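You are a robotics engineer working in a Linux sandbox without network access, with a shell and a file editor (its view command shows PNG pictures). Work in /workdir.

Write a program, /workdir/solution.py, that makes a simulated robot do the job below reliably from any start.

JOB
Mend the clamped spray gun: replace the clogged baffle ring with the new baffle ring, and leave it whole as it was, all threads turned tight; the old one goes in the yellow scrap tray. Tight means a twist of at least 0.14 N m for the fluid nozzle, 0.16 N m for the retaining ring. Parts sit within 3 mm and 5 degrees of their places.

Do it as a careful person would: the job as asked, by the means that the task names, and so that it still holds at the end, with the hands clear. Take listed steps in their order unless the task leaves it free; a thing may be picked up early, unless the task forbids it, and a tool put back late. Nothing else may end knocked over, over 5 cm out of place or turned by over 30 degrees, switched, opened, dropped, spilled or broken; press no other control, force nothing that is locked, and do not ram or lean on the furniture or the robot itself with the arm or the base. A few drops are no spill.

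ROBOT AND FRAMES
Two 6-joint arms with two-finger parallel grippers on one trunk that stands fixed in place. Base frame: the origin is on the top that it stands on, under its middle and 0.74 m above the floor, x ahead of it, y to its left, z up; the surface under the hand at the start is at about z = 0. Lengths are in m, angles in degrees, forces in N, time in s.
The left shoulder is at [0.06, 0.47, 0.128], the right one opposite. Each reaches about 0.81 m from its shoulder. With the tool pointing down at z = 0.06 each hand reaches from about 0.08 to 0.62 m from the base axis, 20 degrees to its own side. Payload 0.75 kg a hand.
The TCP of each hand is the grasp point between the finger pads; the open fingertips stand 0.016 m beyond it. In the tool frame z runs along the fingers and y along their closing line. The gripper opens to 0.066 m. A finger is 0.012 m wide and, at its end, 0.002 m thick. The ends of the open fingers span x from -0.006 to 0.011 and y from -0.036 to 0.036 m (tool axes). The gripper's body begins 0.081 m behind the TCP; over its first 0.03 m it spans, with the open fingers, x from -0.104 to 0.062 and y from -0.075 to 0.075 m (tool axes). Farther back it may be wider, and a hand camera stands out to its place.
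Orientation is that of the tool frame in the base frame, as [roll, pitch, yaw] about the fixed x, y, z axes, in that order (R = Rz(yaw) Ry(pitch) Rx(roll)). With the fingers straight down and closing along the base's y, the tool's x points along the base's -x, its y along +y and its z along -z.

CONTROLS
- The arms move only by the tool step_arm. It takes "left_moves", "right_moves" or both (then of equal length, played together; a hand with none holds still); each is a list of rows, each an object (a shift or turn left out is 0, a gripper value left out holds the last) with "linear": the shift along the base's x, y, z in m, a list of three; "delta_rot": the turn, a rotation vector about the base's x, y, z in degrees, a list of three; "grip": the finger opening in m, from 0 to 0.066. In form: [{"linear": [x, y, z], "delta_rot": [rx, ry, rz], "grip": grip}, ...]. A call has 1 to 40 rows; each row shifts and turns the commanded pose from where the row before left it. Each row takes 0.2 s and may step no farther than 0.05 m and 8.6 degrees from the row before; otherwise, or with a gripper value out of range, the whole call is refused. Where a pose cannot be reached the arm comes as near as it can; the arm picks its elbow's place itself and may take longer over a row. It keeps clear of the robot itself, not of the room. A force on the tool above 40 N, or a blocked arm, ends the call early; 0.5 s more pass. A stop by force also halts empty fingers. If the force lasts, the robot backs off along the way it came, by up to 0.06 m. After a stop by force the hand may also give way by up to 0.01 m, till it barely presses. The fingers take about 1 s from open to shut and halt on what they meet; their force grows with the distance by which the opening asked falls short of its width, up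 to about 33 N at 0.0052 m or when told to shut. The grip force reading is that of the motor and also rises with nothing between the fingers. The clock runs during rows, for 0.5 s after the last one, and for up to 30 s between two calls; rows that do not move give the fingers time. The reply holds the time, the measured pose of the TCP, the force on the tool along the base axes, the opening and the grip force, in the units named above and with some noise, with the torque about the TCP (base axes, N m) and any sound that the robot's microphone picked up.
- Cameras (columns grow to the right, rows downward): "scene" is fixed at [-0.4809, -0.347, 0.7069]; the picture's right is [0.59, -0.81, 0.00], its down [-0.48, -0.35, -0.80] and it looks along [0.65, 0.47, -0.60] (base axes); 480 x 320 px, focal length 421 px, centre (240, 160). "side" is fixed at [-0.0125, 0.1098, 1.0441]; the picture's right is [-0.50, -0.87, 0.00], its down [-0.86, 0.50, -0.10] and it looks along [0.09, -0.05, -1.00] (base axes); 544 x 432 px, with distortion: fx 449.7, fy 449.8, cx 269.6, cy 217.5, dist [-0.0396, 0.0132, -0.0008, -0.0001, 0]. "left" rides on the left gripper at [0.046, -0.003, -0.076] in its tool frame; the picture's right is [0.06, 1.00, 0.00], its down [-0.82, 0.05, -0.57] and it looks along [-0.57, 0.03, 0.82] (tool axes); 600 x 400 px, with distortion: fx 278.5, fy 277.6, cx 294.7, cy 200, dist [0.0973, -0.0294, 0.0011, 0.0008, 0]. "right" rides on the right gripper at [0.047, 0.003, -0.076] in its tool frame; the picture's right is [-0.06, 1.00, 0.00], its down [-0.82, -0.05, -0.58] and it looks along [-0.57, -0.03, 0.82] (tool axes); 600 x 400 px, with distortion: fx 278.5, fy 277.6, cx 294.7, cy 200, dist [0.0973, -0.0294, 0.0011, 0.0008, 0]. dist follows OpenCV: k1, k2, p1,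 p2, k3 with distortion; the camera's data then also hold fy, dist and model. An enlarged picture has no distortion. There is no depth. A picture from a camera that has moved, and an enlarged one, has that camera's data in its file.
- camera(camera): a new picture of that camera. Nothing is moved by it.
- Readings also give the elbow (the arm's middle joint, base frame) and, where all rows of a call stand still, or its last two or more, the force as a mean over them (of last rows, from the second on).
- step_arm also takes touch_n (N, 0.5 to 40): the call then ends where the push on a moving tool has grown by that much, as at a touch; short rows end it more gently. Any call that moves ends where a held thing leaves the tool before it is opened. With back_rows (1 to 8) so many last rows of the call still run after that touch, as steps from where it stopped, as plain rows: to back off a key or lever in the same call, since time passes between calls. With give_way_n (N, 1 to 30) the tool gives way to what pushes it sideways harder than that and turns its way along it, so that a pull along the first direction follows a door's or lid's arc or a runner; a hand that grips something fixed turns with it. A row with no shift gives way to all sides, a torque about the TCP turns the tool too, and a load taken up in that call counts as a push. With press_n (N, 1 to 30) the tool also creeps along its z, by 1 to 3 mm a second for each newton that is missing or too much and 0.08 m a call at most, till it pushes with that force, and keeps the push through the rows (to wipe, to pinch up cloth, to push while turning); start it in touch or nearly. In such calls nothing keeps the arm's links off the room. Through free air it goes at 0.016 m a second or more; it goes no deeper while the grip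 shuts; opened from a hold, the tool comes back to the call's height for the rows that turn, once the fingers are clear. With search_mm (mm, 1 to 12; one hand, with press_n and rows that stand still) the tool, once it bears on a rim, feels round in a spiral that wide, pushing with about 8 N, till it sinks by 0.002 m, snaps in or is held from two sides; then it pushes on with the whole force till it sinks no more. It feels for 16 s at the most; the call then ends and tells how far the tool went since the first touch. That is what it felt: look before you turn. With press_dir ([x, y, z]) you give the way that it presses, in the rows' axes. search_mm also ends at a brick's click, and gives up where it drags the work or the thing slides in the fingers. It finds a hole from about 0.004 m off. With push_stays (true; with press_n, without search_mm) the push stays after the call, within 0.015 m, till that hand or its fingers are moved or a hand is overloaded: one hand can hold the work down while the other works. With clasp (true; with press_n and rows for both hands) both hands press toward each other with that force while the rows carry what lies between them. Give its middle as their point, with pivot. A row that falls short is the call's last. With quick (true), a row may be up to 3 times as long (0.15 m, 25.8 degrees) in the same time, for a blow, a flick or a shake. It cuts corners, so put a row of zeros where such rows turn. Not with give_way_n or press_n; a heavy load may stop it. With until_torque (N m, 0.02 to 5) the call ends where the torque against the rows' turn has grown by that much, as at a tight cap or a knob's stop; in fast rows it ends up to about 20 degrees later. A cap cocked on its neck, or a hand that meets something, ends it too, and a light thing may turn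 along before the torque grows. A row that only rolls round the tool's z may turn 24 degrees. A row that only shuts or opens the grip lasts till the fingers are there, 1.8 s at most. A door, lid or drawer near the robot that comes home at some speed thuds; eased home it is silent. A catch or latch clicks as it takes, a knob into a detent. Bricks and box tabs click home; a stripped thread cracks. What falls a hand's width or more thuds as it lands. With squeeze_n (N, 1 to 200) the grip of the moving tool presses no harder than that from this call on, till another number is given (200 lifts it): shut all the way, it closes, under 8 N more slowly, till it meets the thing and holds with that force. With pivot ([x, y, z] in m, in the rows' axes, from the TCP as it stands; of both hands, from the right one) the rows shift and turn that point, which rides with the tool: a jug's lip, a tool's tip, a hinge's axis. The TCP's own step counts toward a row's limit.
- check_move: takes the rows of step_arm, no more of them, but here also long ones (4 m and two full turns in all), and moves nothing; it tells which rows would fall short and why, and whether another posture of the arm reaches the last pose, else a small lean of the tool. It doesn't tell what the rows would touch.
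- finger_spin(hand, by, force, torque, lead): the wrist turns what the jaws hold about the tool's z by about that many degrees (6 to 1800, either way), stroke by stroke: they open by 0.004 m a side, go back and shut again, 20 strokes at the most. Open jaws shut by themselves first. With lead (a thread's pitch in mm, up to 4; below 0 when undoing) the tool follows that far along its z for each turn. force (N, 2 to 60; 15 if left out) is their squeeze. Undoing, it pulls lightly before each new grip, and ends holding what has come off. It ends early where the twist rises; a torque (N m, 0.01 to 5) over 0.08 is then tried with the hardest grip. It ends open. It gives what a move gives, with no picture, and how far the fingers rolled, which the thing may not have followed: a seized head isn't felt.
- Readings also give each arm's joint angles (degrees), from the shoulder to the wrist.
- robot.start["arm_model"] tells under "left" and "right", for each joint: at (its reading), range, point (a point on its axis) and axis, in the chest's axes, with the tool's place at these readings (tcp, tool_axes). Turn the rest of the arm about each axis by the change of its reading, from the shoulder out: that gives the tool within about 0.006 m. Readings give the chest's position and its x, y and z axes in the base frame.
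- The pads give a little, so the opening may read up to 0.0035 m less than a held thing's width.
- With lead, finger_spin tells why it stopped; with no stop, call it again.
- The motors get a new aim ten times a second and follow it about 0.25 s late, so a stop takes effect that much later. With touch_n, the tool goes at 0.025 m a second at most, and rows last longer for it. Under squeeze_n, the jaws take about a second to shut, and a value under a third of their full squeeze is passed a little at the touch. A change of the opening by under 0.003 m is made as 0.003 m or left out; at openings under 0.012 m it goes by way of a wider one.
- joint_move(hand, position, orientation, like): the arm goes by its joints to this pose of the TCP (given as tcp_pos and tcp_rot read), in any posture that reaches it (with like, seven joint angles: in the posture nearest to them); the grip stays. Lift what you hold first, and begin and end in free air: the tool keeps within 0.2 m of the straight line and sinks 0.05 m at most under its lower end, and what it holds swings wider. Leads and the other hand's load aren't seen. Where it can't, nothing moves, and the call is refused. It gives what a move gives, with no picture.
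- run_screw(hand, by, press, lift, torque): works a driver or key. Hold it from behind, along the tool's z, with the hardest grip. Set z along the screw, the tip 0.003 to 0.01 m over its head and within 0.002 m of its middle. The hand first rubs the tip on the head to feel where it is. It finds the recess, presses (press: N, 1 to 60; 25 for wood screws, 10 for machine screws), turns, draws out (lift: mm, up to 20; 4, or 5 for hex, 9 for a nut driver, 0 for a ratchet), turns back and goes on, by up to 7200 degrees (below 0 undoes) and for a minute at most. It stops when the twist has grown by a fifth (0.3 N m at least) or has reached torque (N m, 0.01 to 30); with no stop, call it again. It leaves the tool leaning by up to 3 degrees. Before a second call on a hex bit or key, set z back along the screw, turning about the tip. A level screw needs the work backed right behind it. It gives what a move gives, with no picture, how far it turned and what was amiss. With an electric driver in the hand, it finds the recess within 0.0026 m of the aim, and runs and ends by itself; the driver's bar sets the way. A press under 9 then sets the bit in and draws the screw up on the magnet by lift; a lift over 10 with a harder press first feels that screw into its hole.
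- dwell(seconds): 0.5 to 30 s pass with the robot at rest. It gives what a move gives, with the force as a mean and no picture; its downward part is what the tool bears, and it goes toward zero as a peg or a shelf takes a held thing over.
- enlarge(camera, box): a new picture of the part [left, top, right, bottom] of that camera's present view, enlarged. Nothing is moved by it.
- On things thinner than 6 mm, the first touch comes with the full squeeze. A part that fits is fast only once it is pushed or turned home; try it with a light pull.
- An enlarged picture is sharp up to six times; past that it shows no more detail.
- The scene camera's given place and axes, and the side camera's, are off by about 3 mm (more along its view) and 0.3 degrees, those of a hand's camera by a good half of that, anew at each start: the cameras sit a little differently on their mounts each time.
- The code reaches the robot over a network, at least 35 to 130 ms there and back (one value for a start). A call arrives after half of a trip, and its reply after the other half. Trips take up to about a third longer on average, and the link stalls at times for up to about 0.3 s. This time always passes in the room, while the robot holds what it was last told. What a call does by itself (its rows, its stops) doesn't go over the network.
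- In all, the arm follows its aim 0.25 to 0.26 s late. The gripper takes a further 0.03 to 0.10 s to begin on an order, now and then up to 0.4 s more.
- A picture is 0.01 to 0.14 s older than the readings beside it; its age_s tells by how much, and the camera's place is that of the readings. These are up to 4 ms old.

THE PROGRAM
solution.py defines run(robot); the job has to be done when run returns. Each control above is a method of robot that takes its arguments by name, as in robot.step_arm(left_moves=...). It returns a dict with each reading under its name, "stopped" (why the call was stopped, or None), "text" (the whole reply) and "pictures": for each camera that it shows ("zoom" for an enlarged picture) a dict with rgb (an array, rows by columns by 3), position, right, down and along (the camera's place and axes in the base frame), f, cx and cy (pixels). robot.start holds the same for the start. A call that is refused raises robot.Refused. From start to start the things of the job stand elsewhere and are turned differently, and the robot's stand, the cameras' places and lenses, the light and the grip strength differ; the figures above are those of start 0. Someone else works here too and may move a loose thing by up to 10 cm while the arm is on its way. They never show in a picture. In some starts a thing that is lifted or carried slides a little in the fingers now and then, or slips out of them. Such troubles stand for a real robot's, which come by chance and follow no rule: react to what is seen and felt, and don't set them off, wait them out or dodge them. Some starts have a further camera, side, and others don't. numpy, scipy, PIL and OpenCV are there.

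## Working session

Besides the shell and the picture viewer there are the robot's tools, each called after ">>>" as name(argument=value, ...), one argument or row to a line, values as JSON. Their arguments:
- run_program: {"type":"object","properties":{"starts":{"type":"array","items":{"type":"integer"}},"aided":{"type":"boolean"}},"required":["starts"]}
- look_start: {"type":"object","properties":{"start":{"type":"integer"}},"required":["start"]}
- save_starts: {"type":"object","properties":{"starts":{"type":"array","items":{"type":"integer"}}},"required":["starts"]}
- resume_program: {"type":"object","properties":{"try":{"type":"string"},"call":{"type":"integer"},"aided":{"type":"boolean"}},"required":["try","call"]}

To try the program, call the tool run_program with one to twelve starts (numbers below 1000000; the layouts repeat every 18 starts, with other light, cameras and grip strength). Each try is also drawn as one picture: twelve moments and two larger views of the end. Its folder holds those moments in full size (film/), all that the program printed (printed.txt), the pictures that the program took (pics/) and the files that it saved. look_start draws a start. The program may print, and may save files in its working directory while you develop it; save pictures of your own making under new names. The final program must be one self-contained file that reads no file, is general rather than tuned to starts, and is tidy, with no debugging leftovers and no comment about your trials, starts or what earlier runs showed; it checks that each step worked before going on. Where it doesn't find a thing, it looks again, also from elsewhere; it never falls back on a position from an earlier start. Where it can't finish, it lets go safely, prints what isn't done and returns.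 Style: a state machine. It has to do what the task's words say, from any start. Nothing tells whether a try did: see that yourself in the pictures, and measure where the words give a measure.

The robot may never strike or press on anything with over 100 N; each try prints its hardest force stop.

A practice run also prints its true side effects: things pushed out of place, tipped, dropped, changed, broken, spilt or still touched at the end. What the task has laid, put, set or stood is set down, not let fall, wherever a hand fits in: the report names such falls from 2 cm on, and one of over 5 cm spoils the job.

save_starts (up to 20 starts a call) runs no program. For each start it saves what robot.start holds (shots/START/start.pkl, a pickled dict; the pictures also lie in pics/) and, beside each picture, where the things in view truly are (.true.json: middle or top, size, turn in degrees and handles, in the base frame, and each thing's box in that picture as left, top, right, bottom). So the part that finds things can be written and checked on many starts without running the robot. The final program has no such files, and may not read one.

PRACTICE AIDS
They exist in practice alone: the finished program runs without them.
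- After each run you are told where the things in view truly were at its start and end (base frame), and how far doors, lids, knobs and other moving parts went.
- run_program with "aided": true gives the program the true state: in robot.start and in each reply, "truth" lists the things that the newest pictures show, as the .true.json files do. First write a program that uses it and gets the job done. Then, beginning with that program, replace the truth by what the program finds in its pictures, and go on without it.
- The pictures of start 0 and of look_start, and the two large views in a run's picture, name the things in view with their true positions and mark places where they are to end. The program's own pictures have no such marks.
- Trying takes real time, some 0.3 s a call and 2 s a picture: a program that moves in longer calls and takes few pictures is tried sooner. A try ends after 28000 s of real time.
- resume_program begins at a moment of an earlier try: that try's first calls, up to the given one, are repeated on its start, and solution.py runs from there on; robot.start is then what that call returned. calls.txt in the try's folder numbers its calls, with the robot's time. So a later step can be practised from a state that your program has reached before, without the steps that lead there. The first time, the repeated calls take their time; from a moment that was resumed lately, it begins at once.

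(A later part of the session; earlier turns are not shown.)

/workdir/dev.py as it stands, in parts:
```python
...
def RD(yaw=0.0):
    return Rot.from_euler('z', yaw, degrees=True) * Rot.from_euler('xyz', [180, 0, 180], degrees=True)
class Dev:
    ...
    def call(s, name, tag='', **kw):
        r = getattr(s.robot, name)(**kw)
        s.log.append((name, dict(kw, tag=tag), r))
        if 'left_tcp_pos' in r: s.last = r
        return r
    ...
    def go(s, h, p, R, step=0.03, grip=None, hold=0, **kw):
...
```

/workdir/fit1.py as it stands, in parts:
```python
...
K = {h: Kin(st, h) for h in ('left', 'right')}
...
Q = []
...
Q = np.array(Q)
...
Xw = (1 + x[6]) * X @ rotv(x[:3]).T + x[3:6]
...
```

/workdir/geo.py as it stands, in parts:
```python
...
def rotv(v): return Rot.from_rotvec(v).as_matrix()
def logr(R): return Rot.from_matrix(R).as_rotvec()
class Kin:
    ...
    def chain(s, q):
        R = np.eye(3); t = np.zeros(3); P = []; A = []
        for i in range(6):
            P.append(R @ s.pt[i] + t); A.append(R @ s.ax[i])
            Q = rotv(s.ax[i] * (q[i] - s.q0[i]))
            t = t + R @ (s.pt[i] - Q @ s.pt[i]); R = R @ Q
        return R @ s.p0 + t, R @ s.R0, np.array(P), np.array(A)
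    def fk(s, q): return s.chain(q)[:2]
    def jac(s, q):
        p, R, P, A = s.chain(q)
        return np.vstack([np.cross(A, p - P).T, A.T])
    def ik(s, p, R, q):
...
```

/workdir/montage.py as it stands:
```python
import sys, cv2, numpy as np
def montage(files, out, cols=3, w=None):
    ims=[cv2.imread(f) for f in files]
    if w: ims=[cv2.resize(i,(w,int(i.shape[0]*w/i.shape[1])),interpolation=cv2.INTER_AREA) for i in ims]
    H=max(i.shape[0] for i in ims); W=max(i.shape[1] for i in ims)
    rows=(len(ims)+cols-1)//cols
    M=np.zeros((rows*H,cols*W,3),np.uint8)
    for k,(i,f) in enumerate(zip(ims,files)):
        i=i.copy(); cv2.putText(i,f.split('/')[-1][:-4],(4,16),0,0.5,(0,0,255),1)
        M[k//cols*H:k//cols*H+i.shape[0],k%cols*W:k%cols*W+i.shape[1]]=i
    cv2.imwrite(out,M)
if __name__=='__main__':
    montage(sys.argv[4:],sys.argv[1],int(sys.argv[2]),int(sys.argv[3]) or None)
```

View /workdir/view/a.png

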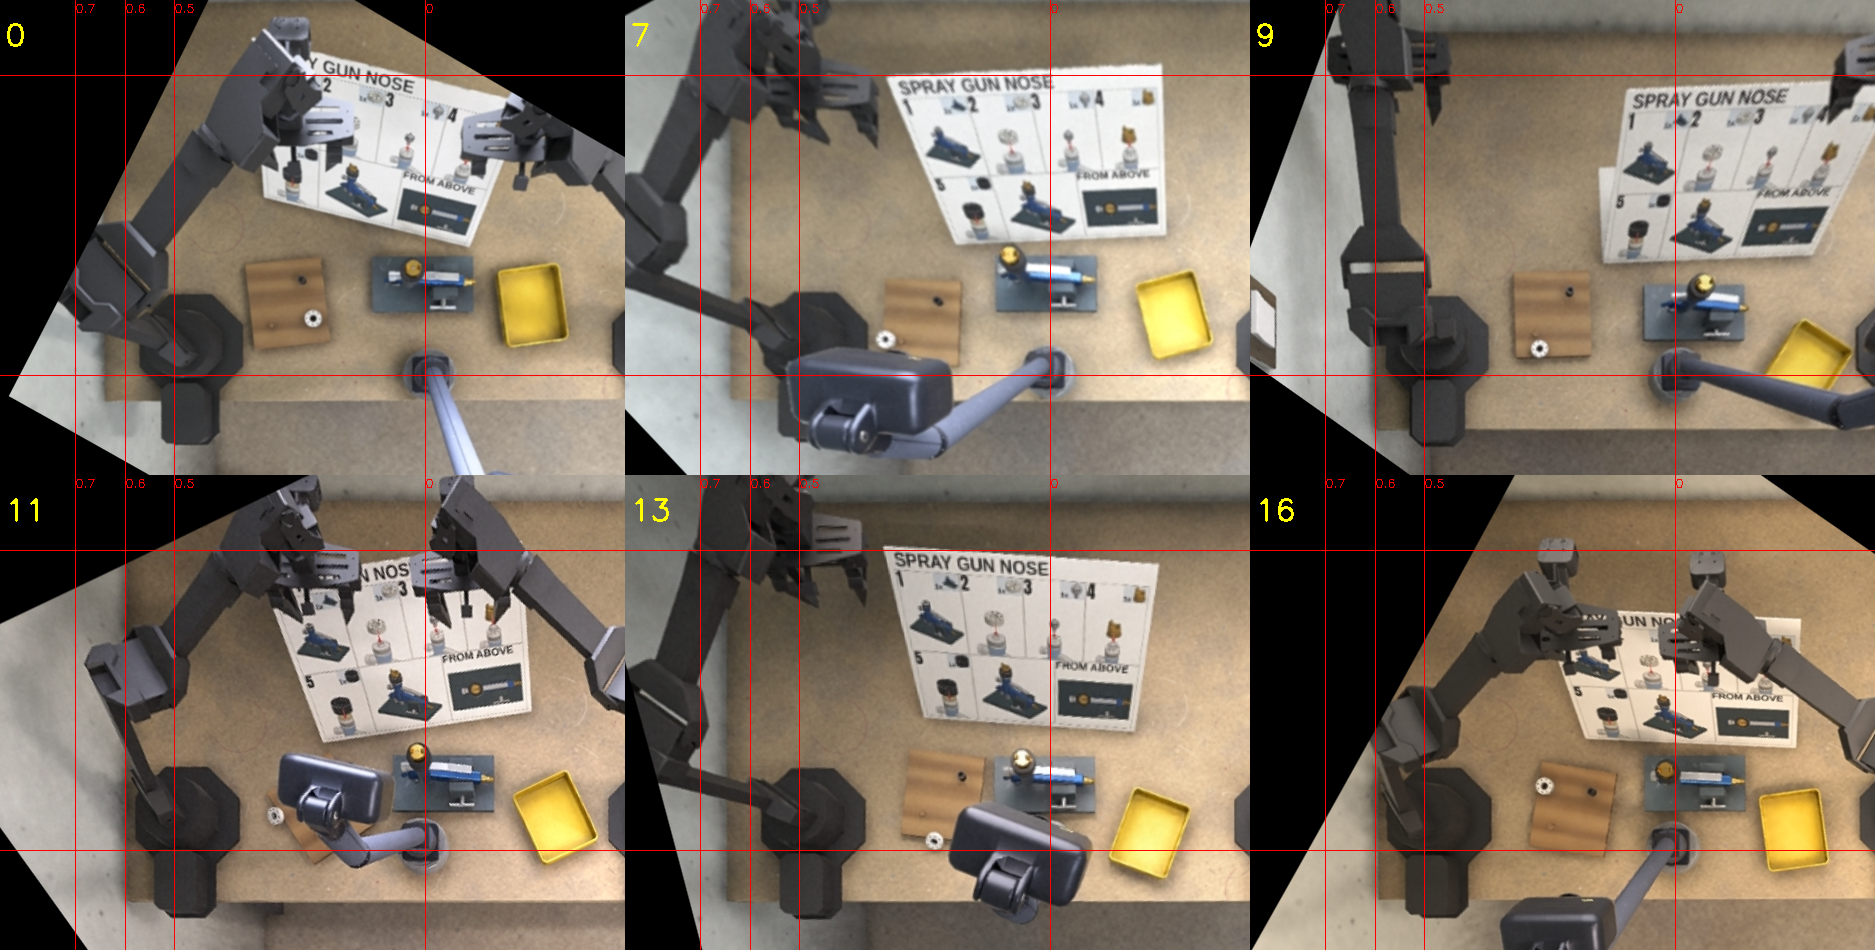

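```bash
cd /workdir; cat >> fit1.py <<'EOF'
if len(sys.argv) > 2:
    w = Xw[(Xw[:, 1] > 0.55) & (Xw[:, 2] > 0.0)]; print(np.round(w * 1000))
    k = K['left']; q = Q[36]
    p0, R0 = k.fk(q); p1 = np.array([0.25, 0.4, 0.33]); R1 = k.fk(Q[29])[1]
    rv = logr(R1 @ R0.T)
    for t in np.linspace(0, 1, 13):
        q = k.ik(p0 + t * (p1 - p0), rotv(t * rv) @ R0, q); print(np.degrees(q), k.chain(q)[2][2] * 1000)
    for n in (29, 30, 31): print(k.chain(Q[n])[2][2] * 1000)
    from dev import RD
    for p in ([0.065, 0.324, 0.02], [0.065, 0.324, 0.08], [0.064, 0.293, 0.02], [0.064, 0.293, 0.08], [0.054, 0.267, 0.08], [0.021, 0.295, 0.08],[0.1, 0.25, 0.2]):
        q = k.ik(np.array(p), RD().as_matrix(), Q[31]); print(p, np.degrees(q), k.chain(q)[2][2] * 1000)
EOF
python3 fit1.py runs/004_start0/log.pkl x | tail -n +53;  python3 montage.py view/a.png 2 0 runs/004_start0/film/0[789]*.png runs/004_start0/film/10*.png; ls runs/004_start0/film
```

```text
 [717. 630.   7.]]
[ 75.29 -27.36 123.1    4.42  72.75 -15.95] [ 38.4  552.16 421.98]
[ 72.65 -30.16 122.92   3.2   75.32 -10.72] [ 30.38 564.67 417.48]
[ 69.73 -32.59 122.39   2.06  77.98  -5.89] [ 21.37 574.48 413.  ]
[ 66.49 -34.64 121.53   0.99  80.67  -1.49] [ 11.5  581.38 408.85]
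[ 62.92 -36.27 120.37   0.01  83.32   2.47] [  1.03 585.21 405.27]
[ 58.99 -37.48 118.92  -0.88  85.89   5.98] [ -9.74 585.9  402.47]
[ 54.72 -38.26 117.21  -1.69  88.33   9.09] [-20.34 583.42 400.6 ]
[ 50.14 -38.61 115.25  -2.43  90.61  11.84] [-30.21 577.92 399.74]
[ 45.33 -38.53 113.04  -3.11  92.72  14.31] [-38.7  569.71 399.93]
[ 40.37 -38.04 110.6   -3.75  94.66  16.61] [-45.16 559.28 401.14]
[ 35.38 -37.14 107.93  -4.37  96.45  18.85] [-49.03 547.31 403.27]
[ 30.47 -35.85 105.01  -5.01  98.12  21.15] [-49.91 534.55 406.2 ]
[ 25.74 -34.2  101.84  -5.68  99.72  23.6 ] [-47.61 521.76 409.76]
[ 57.23 577.85 414.35]
[ 57.75 576.43 414.89]
[ 58.56 547.73 423.97]
[0.065, 0.324, 0.02] [ 88.03 -24.94 158.19   0.07  46.76  87.94] [ 57.49 542.42 425.31]
[0.065, 0.324, 0.08] [ 88.03 -35.49 150.59   0.05  64.9   87.96] [ 55.66 595.56 407.01]
[0.064, 0.293, 0.02] [ 88.7  -17.8  152.84   0.07  44.97  88.6 ] [ 59.2  504.98 432.03]
[0.064, 0.293, 0.08] [ 88.7  -27.87 146.01   0.05  61.87  88.63] [ 58.   557.53 421.22]
[0.054, 0.267, 0.08] [ 91.69 -22.06 141.8    0.06  60.26  91.61] [ 61.69 527.41 428.59]
[0.021, 0.295, 0.08] [102.56 -27.35 145.66   0.05  61.69 102.49] [ 78.48 552.86 422.  ]
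[0.1, 0.25, 0.2] [ 79.68 -25.51 120.26   0.05  85.26  79.63] [ 46.47 544.19 424.58]
00_0s.png
01_6s.png
02_11s.png
03_24s.png
04_30s.png
05_35s.png
06_41s.png
07_46s.png
08_52s.png
09_66s.png
10_73s.png
11_73s.png
```

```bash
cd /workdir; cat > solution.py <<'EOF'
import sys; sys.path.insert(0, '/workdir')
from dev import *
from geo import *
import time
np.set_printoptions(precision=2, suppress=True, linewidth=200)
def run(robot):
    d = Dev(robot)
    T = {t['name']: t for t in robot.start['truth']}
    g = np.array(T['air cap']['centre'])
    d.go('right', [0.25, -0.4, 0.33], RD())
    h = 'left'; k = Kin(robot.start, h)
    rec = []
    def read(tag, qc):
        r = d.last
        p = np.array(r[h + '_tcp_pos']); R = Rot.from_euler('xyz', r[h + '_tcp_rot'], degrees=True).as_matrix()
        qj = np.radians(np.array(r[h + '_joint angles'])[J])
        q = k.ik(p, R, qj)
        tau = k.jac(q).T @ np.r_[r[h + '_contact_force'], r[h + '_wrist_torque']]
        rec.append((tag, r['time_s'], qc.copy(), q, qj, tau))
        print(tag, r['time_s'], 'lag', np.degrees(qc - q), 'lagj', np.degrees(qc - qj), 'tau', tau)
    def qmove(qa, qb, n=2, hold=0):
        rows = []; p0, R0 = k.fk(qa)
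        for t in np.linspace(0, 1, n + 1)[1:]:
            p, R = k.fk(qa + t * (qb - qa)); rows.append({'linear': list(p - p0), 'delta_rot': list(np.degrees(logr(R @ R0.T)))}); p0, R0 = p, R
        d.call('step_arm', left_moves=rows + [{'linear': [0, 0, 0]}] * hold)
    for P in (g + [0, 0, 0.07], np.array([0.14, 0.24, 0.11])):
        if P[1] > 0.2: d.call('joint_move', hand=h, position=[0.16, 0.2, 0.23], orientation=[180, 0, 180])
        r = d.call('joint_move', hand=h, position=list(P), orientation=[180, 0, 180]); print(r['text'][:200])
        q0 = k.ik(P, RD().as_matrix(), np.radians(np.array(r[h + '_joint angles'])[J]))
        read('jm', q0)
        qc = q0.copy()
        A = np.radians([2, 2.5, -2.5, 2.5, 2.5, 2.5])
        for s in (1, -1, 1, 0.8, 0.6, 0.4, 0.2, 0, -0.2, -0.4, -0.6, -0.8, -1):
            qn = q0 + s * A; qmove(qc, qn, 4 if abs(np.abs(qn - qc).max()) > 0.02 else 1); qc = qn; read('s%.1f' % s, qc)
        for t in (0.5, 1, 2, 4, 8):
            d.call('dwell', seconds=t); read('dw', qc)
        qn = q0 + A; qmove(qc, qn, 20, 3); qc = qn; read('slow', qc)
        for t in (0.5, 1, 2, 4):
            d.call('dwell', seconds=t); read('dw', qc)
        qn = q0 - A; qmove(qc, qn, 20, 3); qc = qn; read('slow', qc)
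    pickle.dump(rec, open('rec.pkl', 'wb'))
EOF
```

```text
(no output)
```

>>> run_program(
  starts=[0,9],
  aided=true,
)

```text
start 0: the program ran to its end; ended at 110 s after 52 calls; force stops 0; side effects: none; picture: runs/005_start0/film.png
truly, at the start (base frame, m): new baffle ring middle [0.111, 0.226, 0.017], turned -48.0 degrees; air cap middle [0.179, 0.04, 0.155], turned -90.0 degrees; retaining ring middle [0.179, 0.04, 0.136], turned -90.0 degrees; scrap top [0.135, -0.203, 0.004], turned -83.0 degrees; spray gun leaflet middle [0.397, 0.097, 0.133], turned -104.0 degrees; clamped spray gun middle [0.179, 0.01, 0.068], turned -90.0 degrees; gun parts board middle [0.143, 0.277, 0.014], turned -84.0 degrees; yellow scrap tray middle [0.135, -0.203, 0.015], turned -83.0 degrees
truly, at the end (base frame, m): new baffle ring middle [0.111, 0.226, 0.017], turned -48.0 degrees; air cap middle [0.179, 0.04, 0.155], turned -90.0 degrees; retaining ring middle [0.179, 0.04, 0.136], turned -90.0 degrees; scrap top [0.135, -0.203, 0.004], turned -83.0 degrees; gun parts board middle [0.143, 0.277, 0.014], turned -84.0 degrees; clamped spray gun middle [0.179, 0.01, 0.068], turned -90.0 degrees; spray gun leaflet middle [0.397, 0.097, 0.133], turned -104.0 degrees; yellow scrap tray middle [0.135, -0.203, 0.015], turned -83.0 degrees; lacquer bottle middle [0.179, -0.71, 0.02], turned -180.0 degrees
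] tau [ 0.11 -0.24 -2.09  0.16 -1.05  0.01]
s0.2 66.4 lag [-0.32 -1.37  0.14 -0.13 -0.35 -0.14] lagj [-0.39 -1.41  0.17 -0.05 -0.34 -0.26] tau [ 0.09 -0.01 -1.94  0.1  -1.1   0.  ]
s0.0 67.3 lag [-0.49 -1.47  0.22  0.04 -0.42 -0.6 ] lagj [-0.39 -1.51  0.27  0.05 -0.44 -0.56] tau [ 0.07  0.03 -2.06  0.11 -1.18  0.03]
s-0.2 68.1 lag [ 0.04 -1.4   0.19 -0.33 -0.29  0.17] lagj [ 0.01 -1.41  0.17 -0.35 -0.34  0.24] tau [-0.06  0.09 -1.36  0.07 -0.8   0.06]
s-0.4 68.9 lag [-0.28 -1.38  0.18 -0.08 -0.34 -0.37] lagj [-0.29 -1.41  0.27 -0.05 -0.34 -0.36] tau [ 0.22 -0.12 -1.96  0.17 -0.98 -0.  ]
s-0.6 69.7 lag [-0.44 -1.34  0.19 -0.06 -0.4  -0.46] lagj [-0.39 -1.31  0.27 -0.05 -0.44 -0.36] tau [ 0.2   0.02 -1.96  0.16 -1.13  0.04]
s-0.8 70.5 lag [-0.27 -1.45  0.19 -0.06 -0.27 -0.11] lagj [-0.29 -1.41  0.17 -0.05 -0.24 -0.16] tau [ 0.19 -0.27 -2.08  0.18 -1.01  0.05]
s-1.0 71.3 lag [-0.16 -1.21  0.18 -0.11 -0.39 -0.4 ] lagj [-0.19 -1.21  0.17 -0.05 -0.34 -0.46] tau [ 0.11 -0.12 -2.11  0.07 -1.09  0.04]
dw 72.4 lag [-0.14 -1.16  0.11 -0.11 -0.38 -0.37] lagj [-0.19 -1.21  0.07 -0.05 -0.34 -0.46] tau [ 0.03 -0.17 -2.01 -0.01 -1.03  0.02]
dw 74.0 lag [-0.04 -1.17  0.03 -0.11 -0.29 -0.28] lagj [-0.09 -1.21  0.07 -0.05 -0.24 -0.26] tau [ 0.11  0.03 -1.47  0.12 -0.84  0.04]
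dw 76.7 lag [-0.08 -1.12 -0.03 -0.   -0.23 -0.36] lagj [ 0.01 -1.11 -0.03 -0.05 -0.24 -0.26] tau [ 0.05  0.01 -0.87  0.08 -0.47  0.03]
dw 81.3 lag [ 0.   -1.01 -0.13 -0.05 -0.15 -0.26] lagj [ 0.01 -1.01 -0.03 -0.05 -0.24 -0.26] tau [-0.02  0.39 -0.35  0.01 -0.37  0.01]
dw 89.8 lag [ 0.06 -0.92 -0.18 -0.09 -0.09 -0.28] lagj [ 0.01 -0.91 -0.13 -0.05 -0.14 -0.26] tau [-0.03  0.26 -0.48  0.03 -0.47  0.03]
slow 95.0 lag [ 0.15  0.15 -1.09  0.21  0.64  0.12] lagj [ 0.11  0.09 -1.03  0.25  0.56  0.04] tau [-0.23  0.37  1.92 -0.25  0.77 -0.02]
dw 96.2 lag [ 0.15  0.12 -1.02  0.21  0.6   0.12] lagj [ 0.11  0.09 -0.93  0.25  0.56  0.04] tau [-0.23  0.24  1.67 -0.32  0.75 -0.06]
dw 97.8 lag [ 0.06  0.02 -0.9   0.21  0.58  0.03] lagj [ 0.11  0.09 -0.83  0.25  0.56  0.04] tau [-0.07  0.13  1.36 -0.18  0.66 -0.05]
dw 100.4 lag [ 0.05  0.03 -0.85  0.18  0.61  0.13] lagj [ 0.11  0.09 -0.83  0.25  0.56  0.04] tau [ 0.17  0.11  1.02  0.03  0.4  -0.01]
dw 105.0 lag [ 0.08  0.   -0.73  0.18  0.53  0.15] lagj [ 0.01 -0.01 -0.63  0.25  0.46  0.04] tau [ 0.06  0.32  0.82 -0.06  0.22 -0.06]
slow 110.2 lag [-0.1  -1.56  0.39 -0.3  -0.63 -0.15] lagj [-0.09 -1.51  0.47 -0.25 -0.64 -0.16] tau [ 0.11  0.1  -1.44  0.09 -0.84  0.02]

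start 9: the program ran to its end; ended at 107 s after 52 calls; force stops 0; side effects: none; picture: runs/005_start9/film.png
truly, at the start (base frame, m): new baffle ring middle [0.054, 0.267, 0.017], turned 144.0 degrees; air cap middle [0.129, -0.01, 0.155], turned -90.0 degrees; retaining ring middle [0.129, -0.01, 0.136], turned -90.0 degrees; scrap top [0.018, -0.258, 0.004], turned -122.0 degrees; spray gun leaflet middle [0.334, -0.066, 0.133], turned -88.0 degrees; clamped spray gun middle [0.129, -0.04, 0.068], turned -90.0 degrees; gun parts board middle [0.126, 0.241, 0.014], turned -88.0 degrees; yellow scrap tray middle [0.018, -0.258, 0.015], turned -122.0 degrees
truly, at the end (base frame, m): new baffle ring middle [0.054, 0.267, 0.017], turned 144.0 degrees; air cap middle [0.129, -0.01, 0.155], turned -90.0 degrees; retaining ring middle [0.129, -0.01, 0.136], turned -90.0 degrees; scrap top [0.018, -0.258, 0.004], turned -122.0 degrees; gun parts board middle [0.126, 0.241, 0.014], turned -88.0 degrees; clamped spray gun middle [0.129, -0.04, 0.068], turned -90.0 degrees; spray gun leaflet middle [0.334, -0.066, 0.133], turned -88.0 degrees; yellow scrap tray middle [0.018, -0.258, 0.015], turned -122.0 degrees
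3] tau [-0.03 -0.39 -1.63 -0.   -0.59  0.  ]
s0.2 64.5 lag [-0.21 -1.37  0.12 -0.09 -0.12 -0.05] lagj [-0.19 -1.38  0.12 -0.05 -0.13 -0.07] tau [-0.04 -0.25 -2.11  0.02 -1.01  0.01]
s0.0 65.3 lag [-0.05 -1.45  0.3  -0.33 -0.44 -0.2 ] lagj [-0.09 -1.38  0.22 -0.35 -0.33 -0.27] tau [-0.09 -0.22 -2.15 -0.   -1.08  0.02]
s-0.2 66.0 lag [-0.15 -1.23 -0.01 -0.24  0.08 -0.06] lagj [-0.09 -1.18  0.02 -0.15  0.07 -0.07] tau [ 0.03 -0.2  -1.86  0.05 -0.87  0.02]
s-0.4 66.8 lag [-0.36 -1.44  0.12 -0.07 -0.23 -0.26] lagj [-0.39 -1.38  0.12 -0.05 -0.23 -0.27] tau [ 0.07 -0.08 -1.93  0.08 -1.04  0.03]
s-0.6 67.6 lag [-0.16 -1.41  0.   -0.41 -0.15 -0.23] lagj [-0.09 -1.38  0.02 -0.45 -0.23 -0.27] tau [ 0.01 -0.05 -1.73  0.03 -0.94  0.03]
s-0.8 68.3 lag [-0.43 -1.57  0.1   0.09 -0.13 -0.64] lagj [-0.39 -1.48  0.02  0.05 -0.13 -0.67] tau [ 0.11  0.02 -1.94  0.12 -1.13  0.03]
s-1.0 69.1 lag [-0.27 -1.45  0.12 -0.35 -0.07 -0.21] lagj [-0.29 -1.48  0.12 -0.25 -0.13 -0.27] tau [ 0.06  0.02 -1.49  0.04 -0.83  0.01]
dw 70.1 lag [-0.25 -1.42  0.04 -0.35 -0.03 -0.18] lagj [-0.29 -1.38  0.02 -0.25 -0.13 -0.27] tau [-0.02 -0.31 -2.12 -0.06 -0.99 -0.01]
dw 71.7 lag [-0.25 -1.44  0.03 -0.31 -0.07 -0.21] lagj [-0.29 -1.38  0.02 -0.25 -0.03 -0.27] tau [ 0.07 -0.03 -1.63  0.09 -0.87  0.03]
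dw 74.2 lag [-0.1  -1.41 -0.05 -0.31 -0.03 -0.05] lagj [-0.09 -1.38 -0.08 -0.25 -0.03 -0.07] tau [ 0.1   0.08 -0.77  0.11 -0.46  0.03]
dw 78.8 lag [-0.12 -1.26 -0.18 -0.25  0.08 -0.1 ] lagj [-0.09 -1.28 -0.18 -0.25 -0.03 -0.07] tau [-0.01  0.42 -0.26  0.05 -0.38  0.05]
dw 87.3 lag [-0.06 -1.21 -0.12 -0.26 -0.03 -0.04] lagj [ 0.01 -1.18 -0.18 -0.25  0.07 -0.07] tau [ 0.15  0.15 -0.53  0.14 -0.45  0.03]
slow 92.5 lag [-0.15  0.34 -1.09  0.2   0.46 -0.08] lagj [-0.09  0.32 -1.08  0.25  0.47 -0.07] tau [-0.18  0.56  1.93 -0.23  0.65 -0.02]
dw 93.5 lag [-0.14  0.29 -1.01  0.2   0.42 -0.08] lagj [-0.09  0.32 -0.98  0.25  0.47 -0.07] tau [-0.26  0.34  1.73 -0.24  0.7   0.  ]
dw 95.1 lag [-0.16  0.28 -0.97  0.17  0.5  -0.08] lagj [-0.09  0.32 -0.98  0.25  0.47 -0.07] tau [-0.14  0.47  1.7  -0.19  0.58  0.01]
dw 97.6 lag [-0.16  0.23 -0.84  0.17  0.42 -0.09] lagj [-0.19  0.22 -0.88  0.15  0.47 -0.07] tau [-0.02  0.19  1.43 -0.13  0.65 -0.02]
dw 102.2 lag [-0.13  0.24 -0.74  0.15  0.4  -0.05] lagj [-0.19  0.22 -0.78  0.15  0.37 -0.07] tau [ 0.15  0.14  0.78  0.06  0.31 -0.01]
slow 107.3 lag [ 0.   -1.12  0.19 -0.26 -0.42  0.04] lagj [ 0.01 -1.08  0.12 -0.35 -0.43  0.13] tau [ 0.28 -0.32 -2.1   0.2  -1.05  0.01]
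```

```bash
cd /workdir; ls runs; grep -E "^(jm|s|dw)" runs/005_start0/printed.txt | sed -E 's/lagj \[[^]]*\] //'
```

```text
002_start0
003_start0
004_start0
005_start0
005_start9
jm 4.1 lag [ 0.3  -0.37 -0.33 -0.03 -0.67  0.2 ] tau [-0.17  1.16  2.46 -0.11  1.55  0.  ]
s1.0 5.5 lag [ 0.15 -0.28 -0.55  0.28  0.04  0.17] tau [ 0.16  1.13  2.79 -0.05  1.64 -0.03]
s-1.0 6.9 lag [-0.1  -2.41  0.26 -0.28 -0.39 -0.39] tau [ 0.26 -0.21 -2.56  0.15 -1.9   0.03]
s1.0 8.3 lag [ 0.17 -0.24 -0.7   0.15  0.31  0.38] tau [ 0.22  0.63  2.39  0.01  1.58 -0.  ]
s0.8 9.1 lag [-0.23 -0.79 -0.1  -0.11 -0.38 -0.09] tau [0.04 0.28 1.6  0.04 1.15 0.  ]
s0.6 10.0 lag [-0.2  -1.24 -0.21  0.08 -0.07 -0.09] tau [-0.01 -0.41 -1.72  0.06 -1.11  0.02]
s0.4 10.8 lag [-0.16 -1.75  0.01 -0.22 -0.16 -0.13] tau [ 0.02 -0.75 -2.26  0.09 -1.37 -0.01]
s0.2 11.7 lag [-0.04 -2.19 -0.37 -0.28  0.16 -0.07] tau [ 0.13 -0.21 -2.25  0.13 -1.7   0.03]
s0.0 12.5 lag [-0.25 -2.18 -0.25  0.05 -0.04 -0.24] tau [ 0.01 -0.09 -2.43  0.03 -1.87 -0.  ]
s-0.2 13.3 lag [-0.2  -2.35  0.09 -0.03 -0.28 -0.27] tau [ 0.33 -0.27 -2.6   0.24 -1.91  0.03]
s-0.4 14.3 lag [-0.25 -2.23 -0.16 -0.05 -0.11 -0.39] tau [ 0.41 -0.57 -2.43  0.15 -1.59 -0.02]
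s-0.6 15.1 lag [-0.26 -2.46  0.14 -0.07 -0.12 -0.48] tau [ 0.04 -0.53 -2.39 -0.01 -1.58  0.  ]
s-0.8 15.9 lag [-0.17 -2.49  0.18 -0.17 -0.17  0.02] tau [-0.08 -0.33 -2.38 -0.02 -1.7   0.03]
s-1.0 16.7 lag [-0.2  -2.46  0.36 -0.19 -0.4  -0.18] tau [ 0.18 -0.22 -2.69  0.1  -2.01  0.  ]
dw 17.8 lag [-0.19 -2.37  0.22 -0.22 -0.26 -0.17] tau [-0.06 -0.54 -2.63 -0.01 -1.75  0.03]
dw 19.4 lag [-0.16 -2.31  0.16 -0.22 -0.25 -0.14] tau [ 0.59 -0.44 -2.21  0.25 -1.48  0.04]
dw 22.0 lag [-0.1  -2.26  0.11 -0.22 -0.26 -0.08] tau [-0.24 -0.33 -1.97 -0.08 -1.38  0.03]
dw 26.9 lag [-0.1  -2.09 -0.08 -0.15 -0.1  -0.08] tau [ 0.23 -0.16 -1.33  0.13 -0.94  0.02]
dw 35.7 lag [-0.03 -1.89 -0.13 -0.22 -0.06 -0.01] tau [ 0.28  0.49 -0.76  0.14 -0.85 -0.01]
slow 40.9 lag [ 0.26 -0.2  -0.85 -0.09  0.16  0.47] tau [-0.1   1.    2.42 -0.12  1.38 -0.02]
dw 42.0 lag [ 0.27 -0.15 -0.91 -0.11  0.26  0.47] tau [ 0.17  0.74  2.33 -0.02  1.45  0.01]
dw 43.5 lag [ 0.27 -0.2  -0.82 -0.11  0.22  0.46] tau [ 0.02  0.33  1.7  -0.04  1.17 -0.01]
dw 46.2 lag [ 0.24 -0.28 -0.65 -0.12  0.13  0.43] tau [-0.19  0.5   1.64 -0.17  1.06  0.02]
dw 50.8 lag [ 0.22 -0.34 -0.57 -0.12  0.12  0.41] tau [ 0.34 -0.1   1.03  0.11  0.88 -0.  ]
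slow 56.0 lag [ 0.03 -2.34  0.15 -0.31 -0.24 -0.06] tau [-0.01 -0.36 -2.75 -0.06 -1.97 -0.01]
jm 58.8 lag [ 0.16 -1.4   0.33  0.2  -0.35  0.08] tau [-0.28 -0.23 -1.9  -0.28 -0.97 -0.03]
s1.0 60.2 lag [ 0.15  0.19 -0.92  0.28  0.23  0.19] tau [ 0.09  0.27  1.74 -0.07  0.76 -0.06]
s-1.0 61.6 lag [-0.39 -1.6   0.39 -0.13 -0.44 -0.52] tau [-0.05 -0.27 -2.31  0.03 -1.16  0.05]
s1.0 63.0 lag [ 0.38  0.09 -0.98  0.02  0.52  0.42] tau [ 0.01  0.56  2.41 -0.09  1.   -0.01]
s0.8 64.0 lag [ 0.04 -0.41 -0.53 -0.12  0.05  0.14] tau [-0.13  0.37  0.8  -0.06  0.33 -0.02]
s0.6 64.8 lag [-0.17 -0.88 -0.02 -0.11 -0.26  0.02] tau [ 0.11  0.04 -1.09  0.17 -0.54  0.03]
s0.4 65.6 lag [-0.29 -1.35  0.28 -0.18 -0.47 -0.28] tau [ 0.11 -0.24 -2.09  0.16 -1.05  0.01]
s0.2 66.4 lag [-0.32 -1.37  0.14 -0.13 -0.35 -0.14] tau [ 0.09 -0.01 -1.94  0.1  -1.1   0.  ]
s0.0 67.3 lag [-0.49 -1.47  0.22  0.04 -0.42 -0.6 ] tau [ 0.07  0.03 -2.06  0.11 -1.18  0.03]
s-0.2 68.1 lag [ 0.04 -1.4   0.19 -0.33 -0.29  0.17] tau [-0.06  0.09 -1.36  0.07 -0.8   0.06]
s-0.4 68.9 lag [-0.28 -1.38  0.18 -0.08 -0.34 -0.37] tau [ 0.22 -0.12 -1.96  0.17 -0.98 -0.  ]
s-0.6 69.7 lag [-0.44 -1.34  0.19 -0.06 -0.4  -0.46] tau [ 0.2   0.02 -1.96  0.16 -1.13  0.04]
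s-0.8 70.5 lag [-0.27 -1.45  0.19 -0.06 -0.27 -0.11] tau [ 0.19 -0.27 -2.08  0.18 -1.01  0.05]
s-1.0 71.3 lag [-0.16 -1.21  0.18 -0.11 -0.39 -0.4 ] tau [ 0.11 -0.12 -2.11  0.07 -1.09  0.04]
dw 72.4 lag [-0.14 -1.16  0.11 -0.11 -0.38 -0.37] tau [ 0.03 -0.17 -2.01 -0.01 -1.03  0.02]
dw 74.0 lag [-0.04 -1.17  0.03 -0.11 -0.29 -0.28] tau [ 0.11  0.03 -1.47  0.12 -0.84  0.04]
dw 76.7 lag [-0.08 -1.12 -0.03 -0.   -0.23 -0.36] tau [ 0.05  0.01 -0.87  0.08 -0.47  0.03]
dw 81.3 lag [ 0.   -1.01 -0.13 -0.05 -0.15 -0.26] tau [-0.02  0.39 -0.35  0.01 -0.37  0.01]
dw 89.8 lag [ 0.06 -0.92 -0.18 -0.09 -0.09 -0.28] tau [-0.03  0.26 -0.48  0.03 -0.47  0.03]
slow 95.0 lag [ 0.15  0.15 -1.09  0.21  0.64  0.12] tau [-0.23  0.37  1.92 -0.25  0.77 -0.02]
dw 96.2 lag [ 0.15  0.12 -1.02  0.21  0.6   0.12] tau [-0.23  0.24  1.67 -0.32  0.75 -0.06]
dw 97.8 lag [ 0.06  0.02 -0.9   0.21  0.58  0.03] tau [-0.07  0.13  1.36 -0.18  0.66 -0.05]
dw 100.4 lag [ 0.05  0.03 -0.85  0.18  0.61  0.13] tau [ 0.17  0.11  1.02  0.03  0.4  -0.01]
dw 105.0 lag [ 0.08  0.   -0.73  0.18  0.53  0.15] tau [ 0.06  0.32  0.82 -0.06  0.22 -0.06]
slow 110.2 lag [-0.1  -1.56  0.39 -0.3  -0.63 -0.15] tau [ 0.11  0.1  -1.44  0.09 -0.84  0.02]
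```

```bash
cd /workdir; python3 - <<'EOF'
s=open('solution.py').read()
a=s.index("    for P in (g +")
s=s[:a]+'''    P = g + [0, 0, 0.07]
    r = d.call('joint_move', hand=h, position=list(P), orientation=[180, 0, 180])
    q0 = k.ik(P, RD().as_matrix(), np.radians(np.array(r[h + '_joint angles'])[J]))
    read('jm', q0)
    qc = q0.copy()
    for A in (np.radians([0.05, 0.1, -0.1, 0.05, 0.05, 0.05]), np.radians([0.1, 0, 0, 0, 0, 0]), np.radians([0, 0, 0, 0.1, 0.1, 0])):
      for s in ([1] * 25 + [-1] * 35 + [1] * 10 if A[1] else [1] * 12 + [-1] * 12):
        qn = qc + s * A; qmove(qc, qn, 1); qc = qn; read('s', qc)
    # vertical moves in small calls
    for s in [1] * 12 + [-1] * 24:
        p, R = k.fk(qc); qn = k.ik(p + [0, 0, 0.002 * s], R, qc); qmove(qc, qn, 2); qc = qn; read('v', qc)
    pickle.dump(rec, open('rec.pkl', 'wb'))
'''
s=s.replace("        print(tag, r['time_s']","        0 and print(tag, r['time_s']")
open('solution.py','w').write(s)
EOF
```

```text
(no output)
```

>>> run_program(
  starts=[0],
)

```text
start 0: the program crashed; ended at 0 s after 0 calls; force stops 0; side effects: none; picture: runs/006_start0/film.png
truly, at the start (base frame, m): new baffle ring middle [0.111, 0.226, 0.017], turned -48.0 degrees; air cap middle [0.179, 0.04, 0.155], turned -90.0 degrees; retaining ring middle [0.179, 0.04, 0.136], turned -90.0 degrees; scrap top [0.135, -0.203, 0.004], turned -83.0 degrees; spray gun leaflet middle [0.397, 0.097, 0.133], turned -104.0 degrees; clamped spray gun middle [0.179, 0.01, 0.068], turned -90.0 degrees; gun parts board middle [0.143, 0.277, 0.014], turned -84.0 degrees; yellow scrap tray middle [0.135, -0.203, 0.015], turned -83.0 degrees
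truly, at the end (base frame, m): new baffle ring middle [0.111, 0.226, 0.017], turned -48.0 degrees; air cap middle [0.179, 0.04, 0.155], turned -90.0 degrees; retaining ring middle [0.179, 0.04, 0.136], turned -90.0 degrees; scrap top [0.135, -0.203, 0.004], turned -83.0 degrees; spray gun leaflet middle [0.397, 0.097, 0.133], turned -104.0 degrees; clamped spray gun middle [0.179, 0.01, 0.068], turned -90.0 degrees; gun parts board middle [0.143, 0.277, 0.014], turned -84.0 degrees; yellow scrap tray middle [0.135, -0.203, 0.015], turned -83.0 degrees
Traceback (most recent call last):
  File "solution.py", line 8, in run
    T = {t['name']: t for t in robot.start['truth']}
                               ~~~~~~~~~~~^^^^^^^^^
KeyError: 'truth'
```

>>> run_program(
  starts=[0],
  aided=true,
)

```text
start 0: the program ran to its end; ended at 136 s after 156 calls; force stops 0; side effects: none; picture: runs/007_start0/film.png
truly, at the start (base frame, m): new baffle ring middle [0.111, 0.226, 0.017], turned -48.0 degrees; air cap middle [0.179, 0.04, 0.155], turned -90.0 degrees; retaining ring middle [0.179, 0.04, 0.136], turned -90.0 degrees; scrap top [0.135, -0.203, 0.004], turned -83.0 degrees; spray gun leaflet middle [0.397, 0.097, 0.133], turned -104.0 degrees; clamped spray gun middle [0.179, 0.01, 0.068], turned -90.0 degrees; gun parts board middle [0.143, 0.277, 0.014], turned -84.0 degrees; yellow scrap tray middle [0.135, -0.203, 0.015], turned -83.0 degrees
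truly, at the end (base frame, m): new baffle ring middle [0.111, 0.226, 0.017], turned -48.0 degrees; air cap middle [0.179, 0.04, 0.155], turned -90.0 degrees; retaining ring middle [0.179, 0.04, 0.136], turned -90.0 degrees; scrap top [0.135, -0.203, 0.004], turned -83.0 degrees; clamped spray gun middle [0.179, 0.01, 0.068], turned -90.0 degrees; spray gun leaflet middle [0.397, 0.097, 0.133], turned -104.0 degrees; gun parts board middle [0.143, 0.277, 0.014], turned -84.0 degrees; yellow scrap tray middle [0.135, -0.203, 0.015], turned -83.0 degrees; lacquer bottle middle [0.179, -0.71, 0.02], turned -180.0 degrees
 t 2.8 cmd [ 0.25 -0.4   0.33] pos [0.2529, -0.4014, 0.3354] [179.5, 0.0, -180.0] F [4.3, 1.2, 4.0] T [0.04, -0.17, -0.02] open 0.066 0.1 None
```

```bash
cd /workdir; python3 -c "import matplotlib" ; cat > plot.py <<'EOF'
import numpy as np, cv2
COL=[(200,0,0),(0,0,220),(0,150,0),(0,150,200),(160,0,160),(90,90,90)]
def panel(series, title='', W=600, H=300, xs=None):
    im=np.full((H,W,3),255,np.uint8)
    allv=np.concatenate([np.asarray(s,float) for s in series]); lo,hi=np.nanmin(allv),np.nanmax(allv)+1e-9
    for c,s in zip(COL,series):
        s=np.asarray(s,float); x=np.arange(len(s)) if xs is None else np.asarray(xs,float)
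        pts=np.c_[45+(x-x.min())/(np.ptp(x)+1e-9)*(W-55),H-10-(s-lo)/(hi-lo)*(H-30)].astype(np.int32)
        cv2.polylines(im,[pts],False,c,1,cv2.LINE_AA)
        for p in pts: cv2.circle(im,tuple(int(v) for v in p),1,c,-1)
    for t in np.linspace(0,1,5): cv2.putText(im,'%.2f'%(lo+t*(hi-lo)),(0,int(H-10-t*(H-30))),0,0.38,(0,0,0))
    cv2.putText(im,title,(50,14),0,0.5,(0,0,0)); return im
def grid(ps,cols,out):
    while len(ps)%cols: ps.append(ps[0]*0+255)
    cv2.imwrite(out,np.vstack([np.hstack(ps[i:i+cols]) for i in range(0,len(ps),cols)]))
EOF
python3 -c "
import pickle,numpy as np
from plot import *
r=pickle.load(open('runs/007_start0/rec.pkl','rb'))
qc=np.degrees([x[2] for x in r]);q=np.degrees([x[3] for x in r])
grid([panel([qc[:,i]-qc[0,i],q[:,i]-qc[0,i]],'j%d'%(i+1),700,260) for i in range(6)],2,'view/a.png')
"
```

```text
Traceback (most recent call last):
  File "<string>", line 1, in <module>
    import matplotlib
ModuleNotFoundError: No module named 'matplotlib'
```

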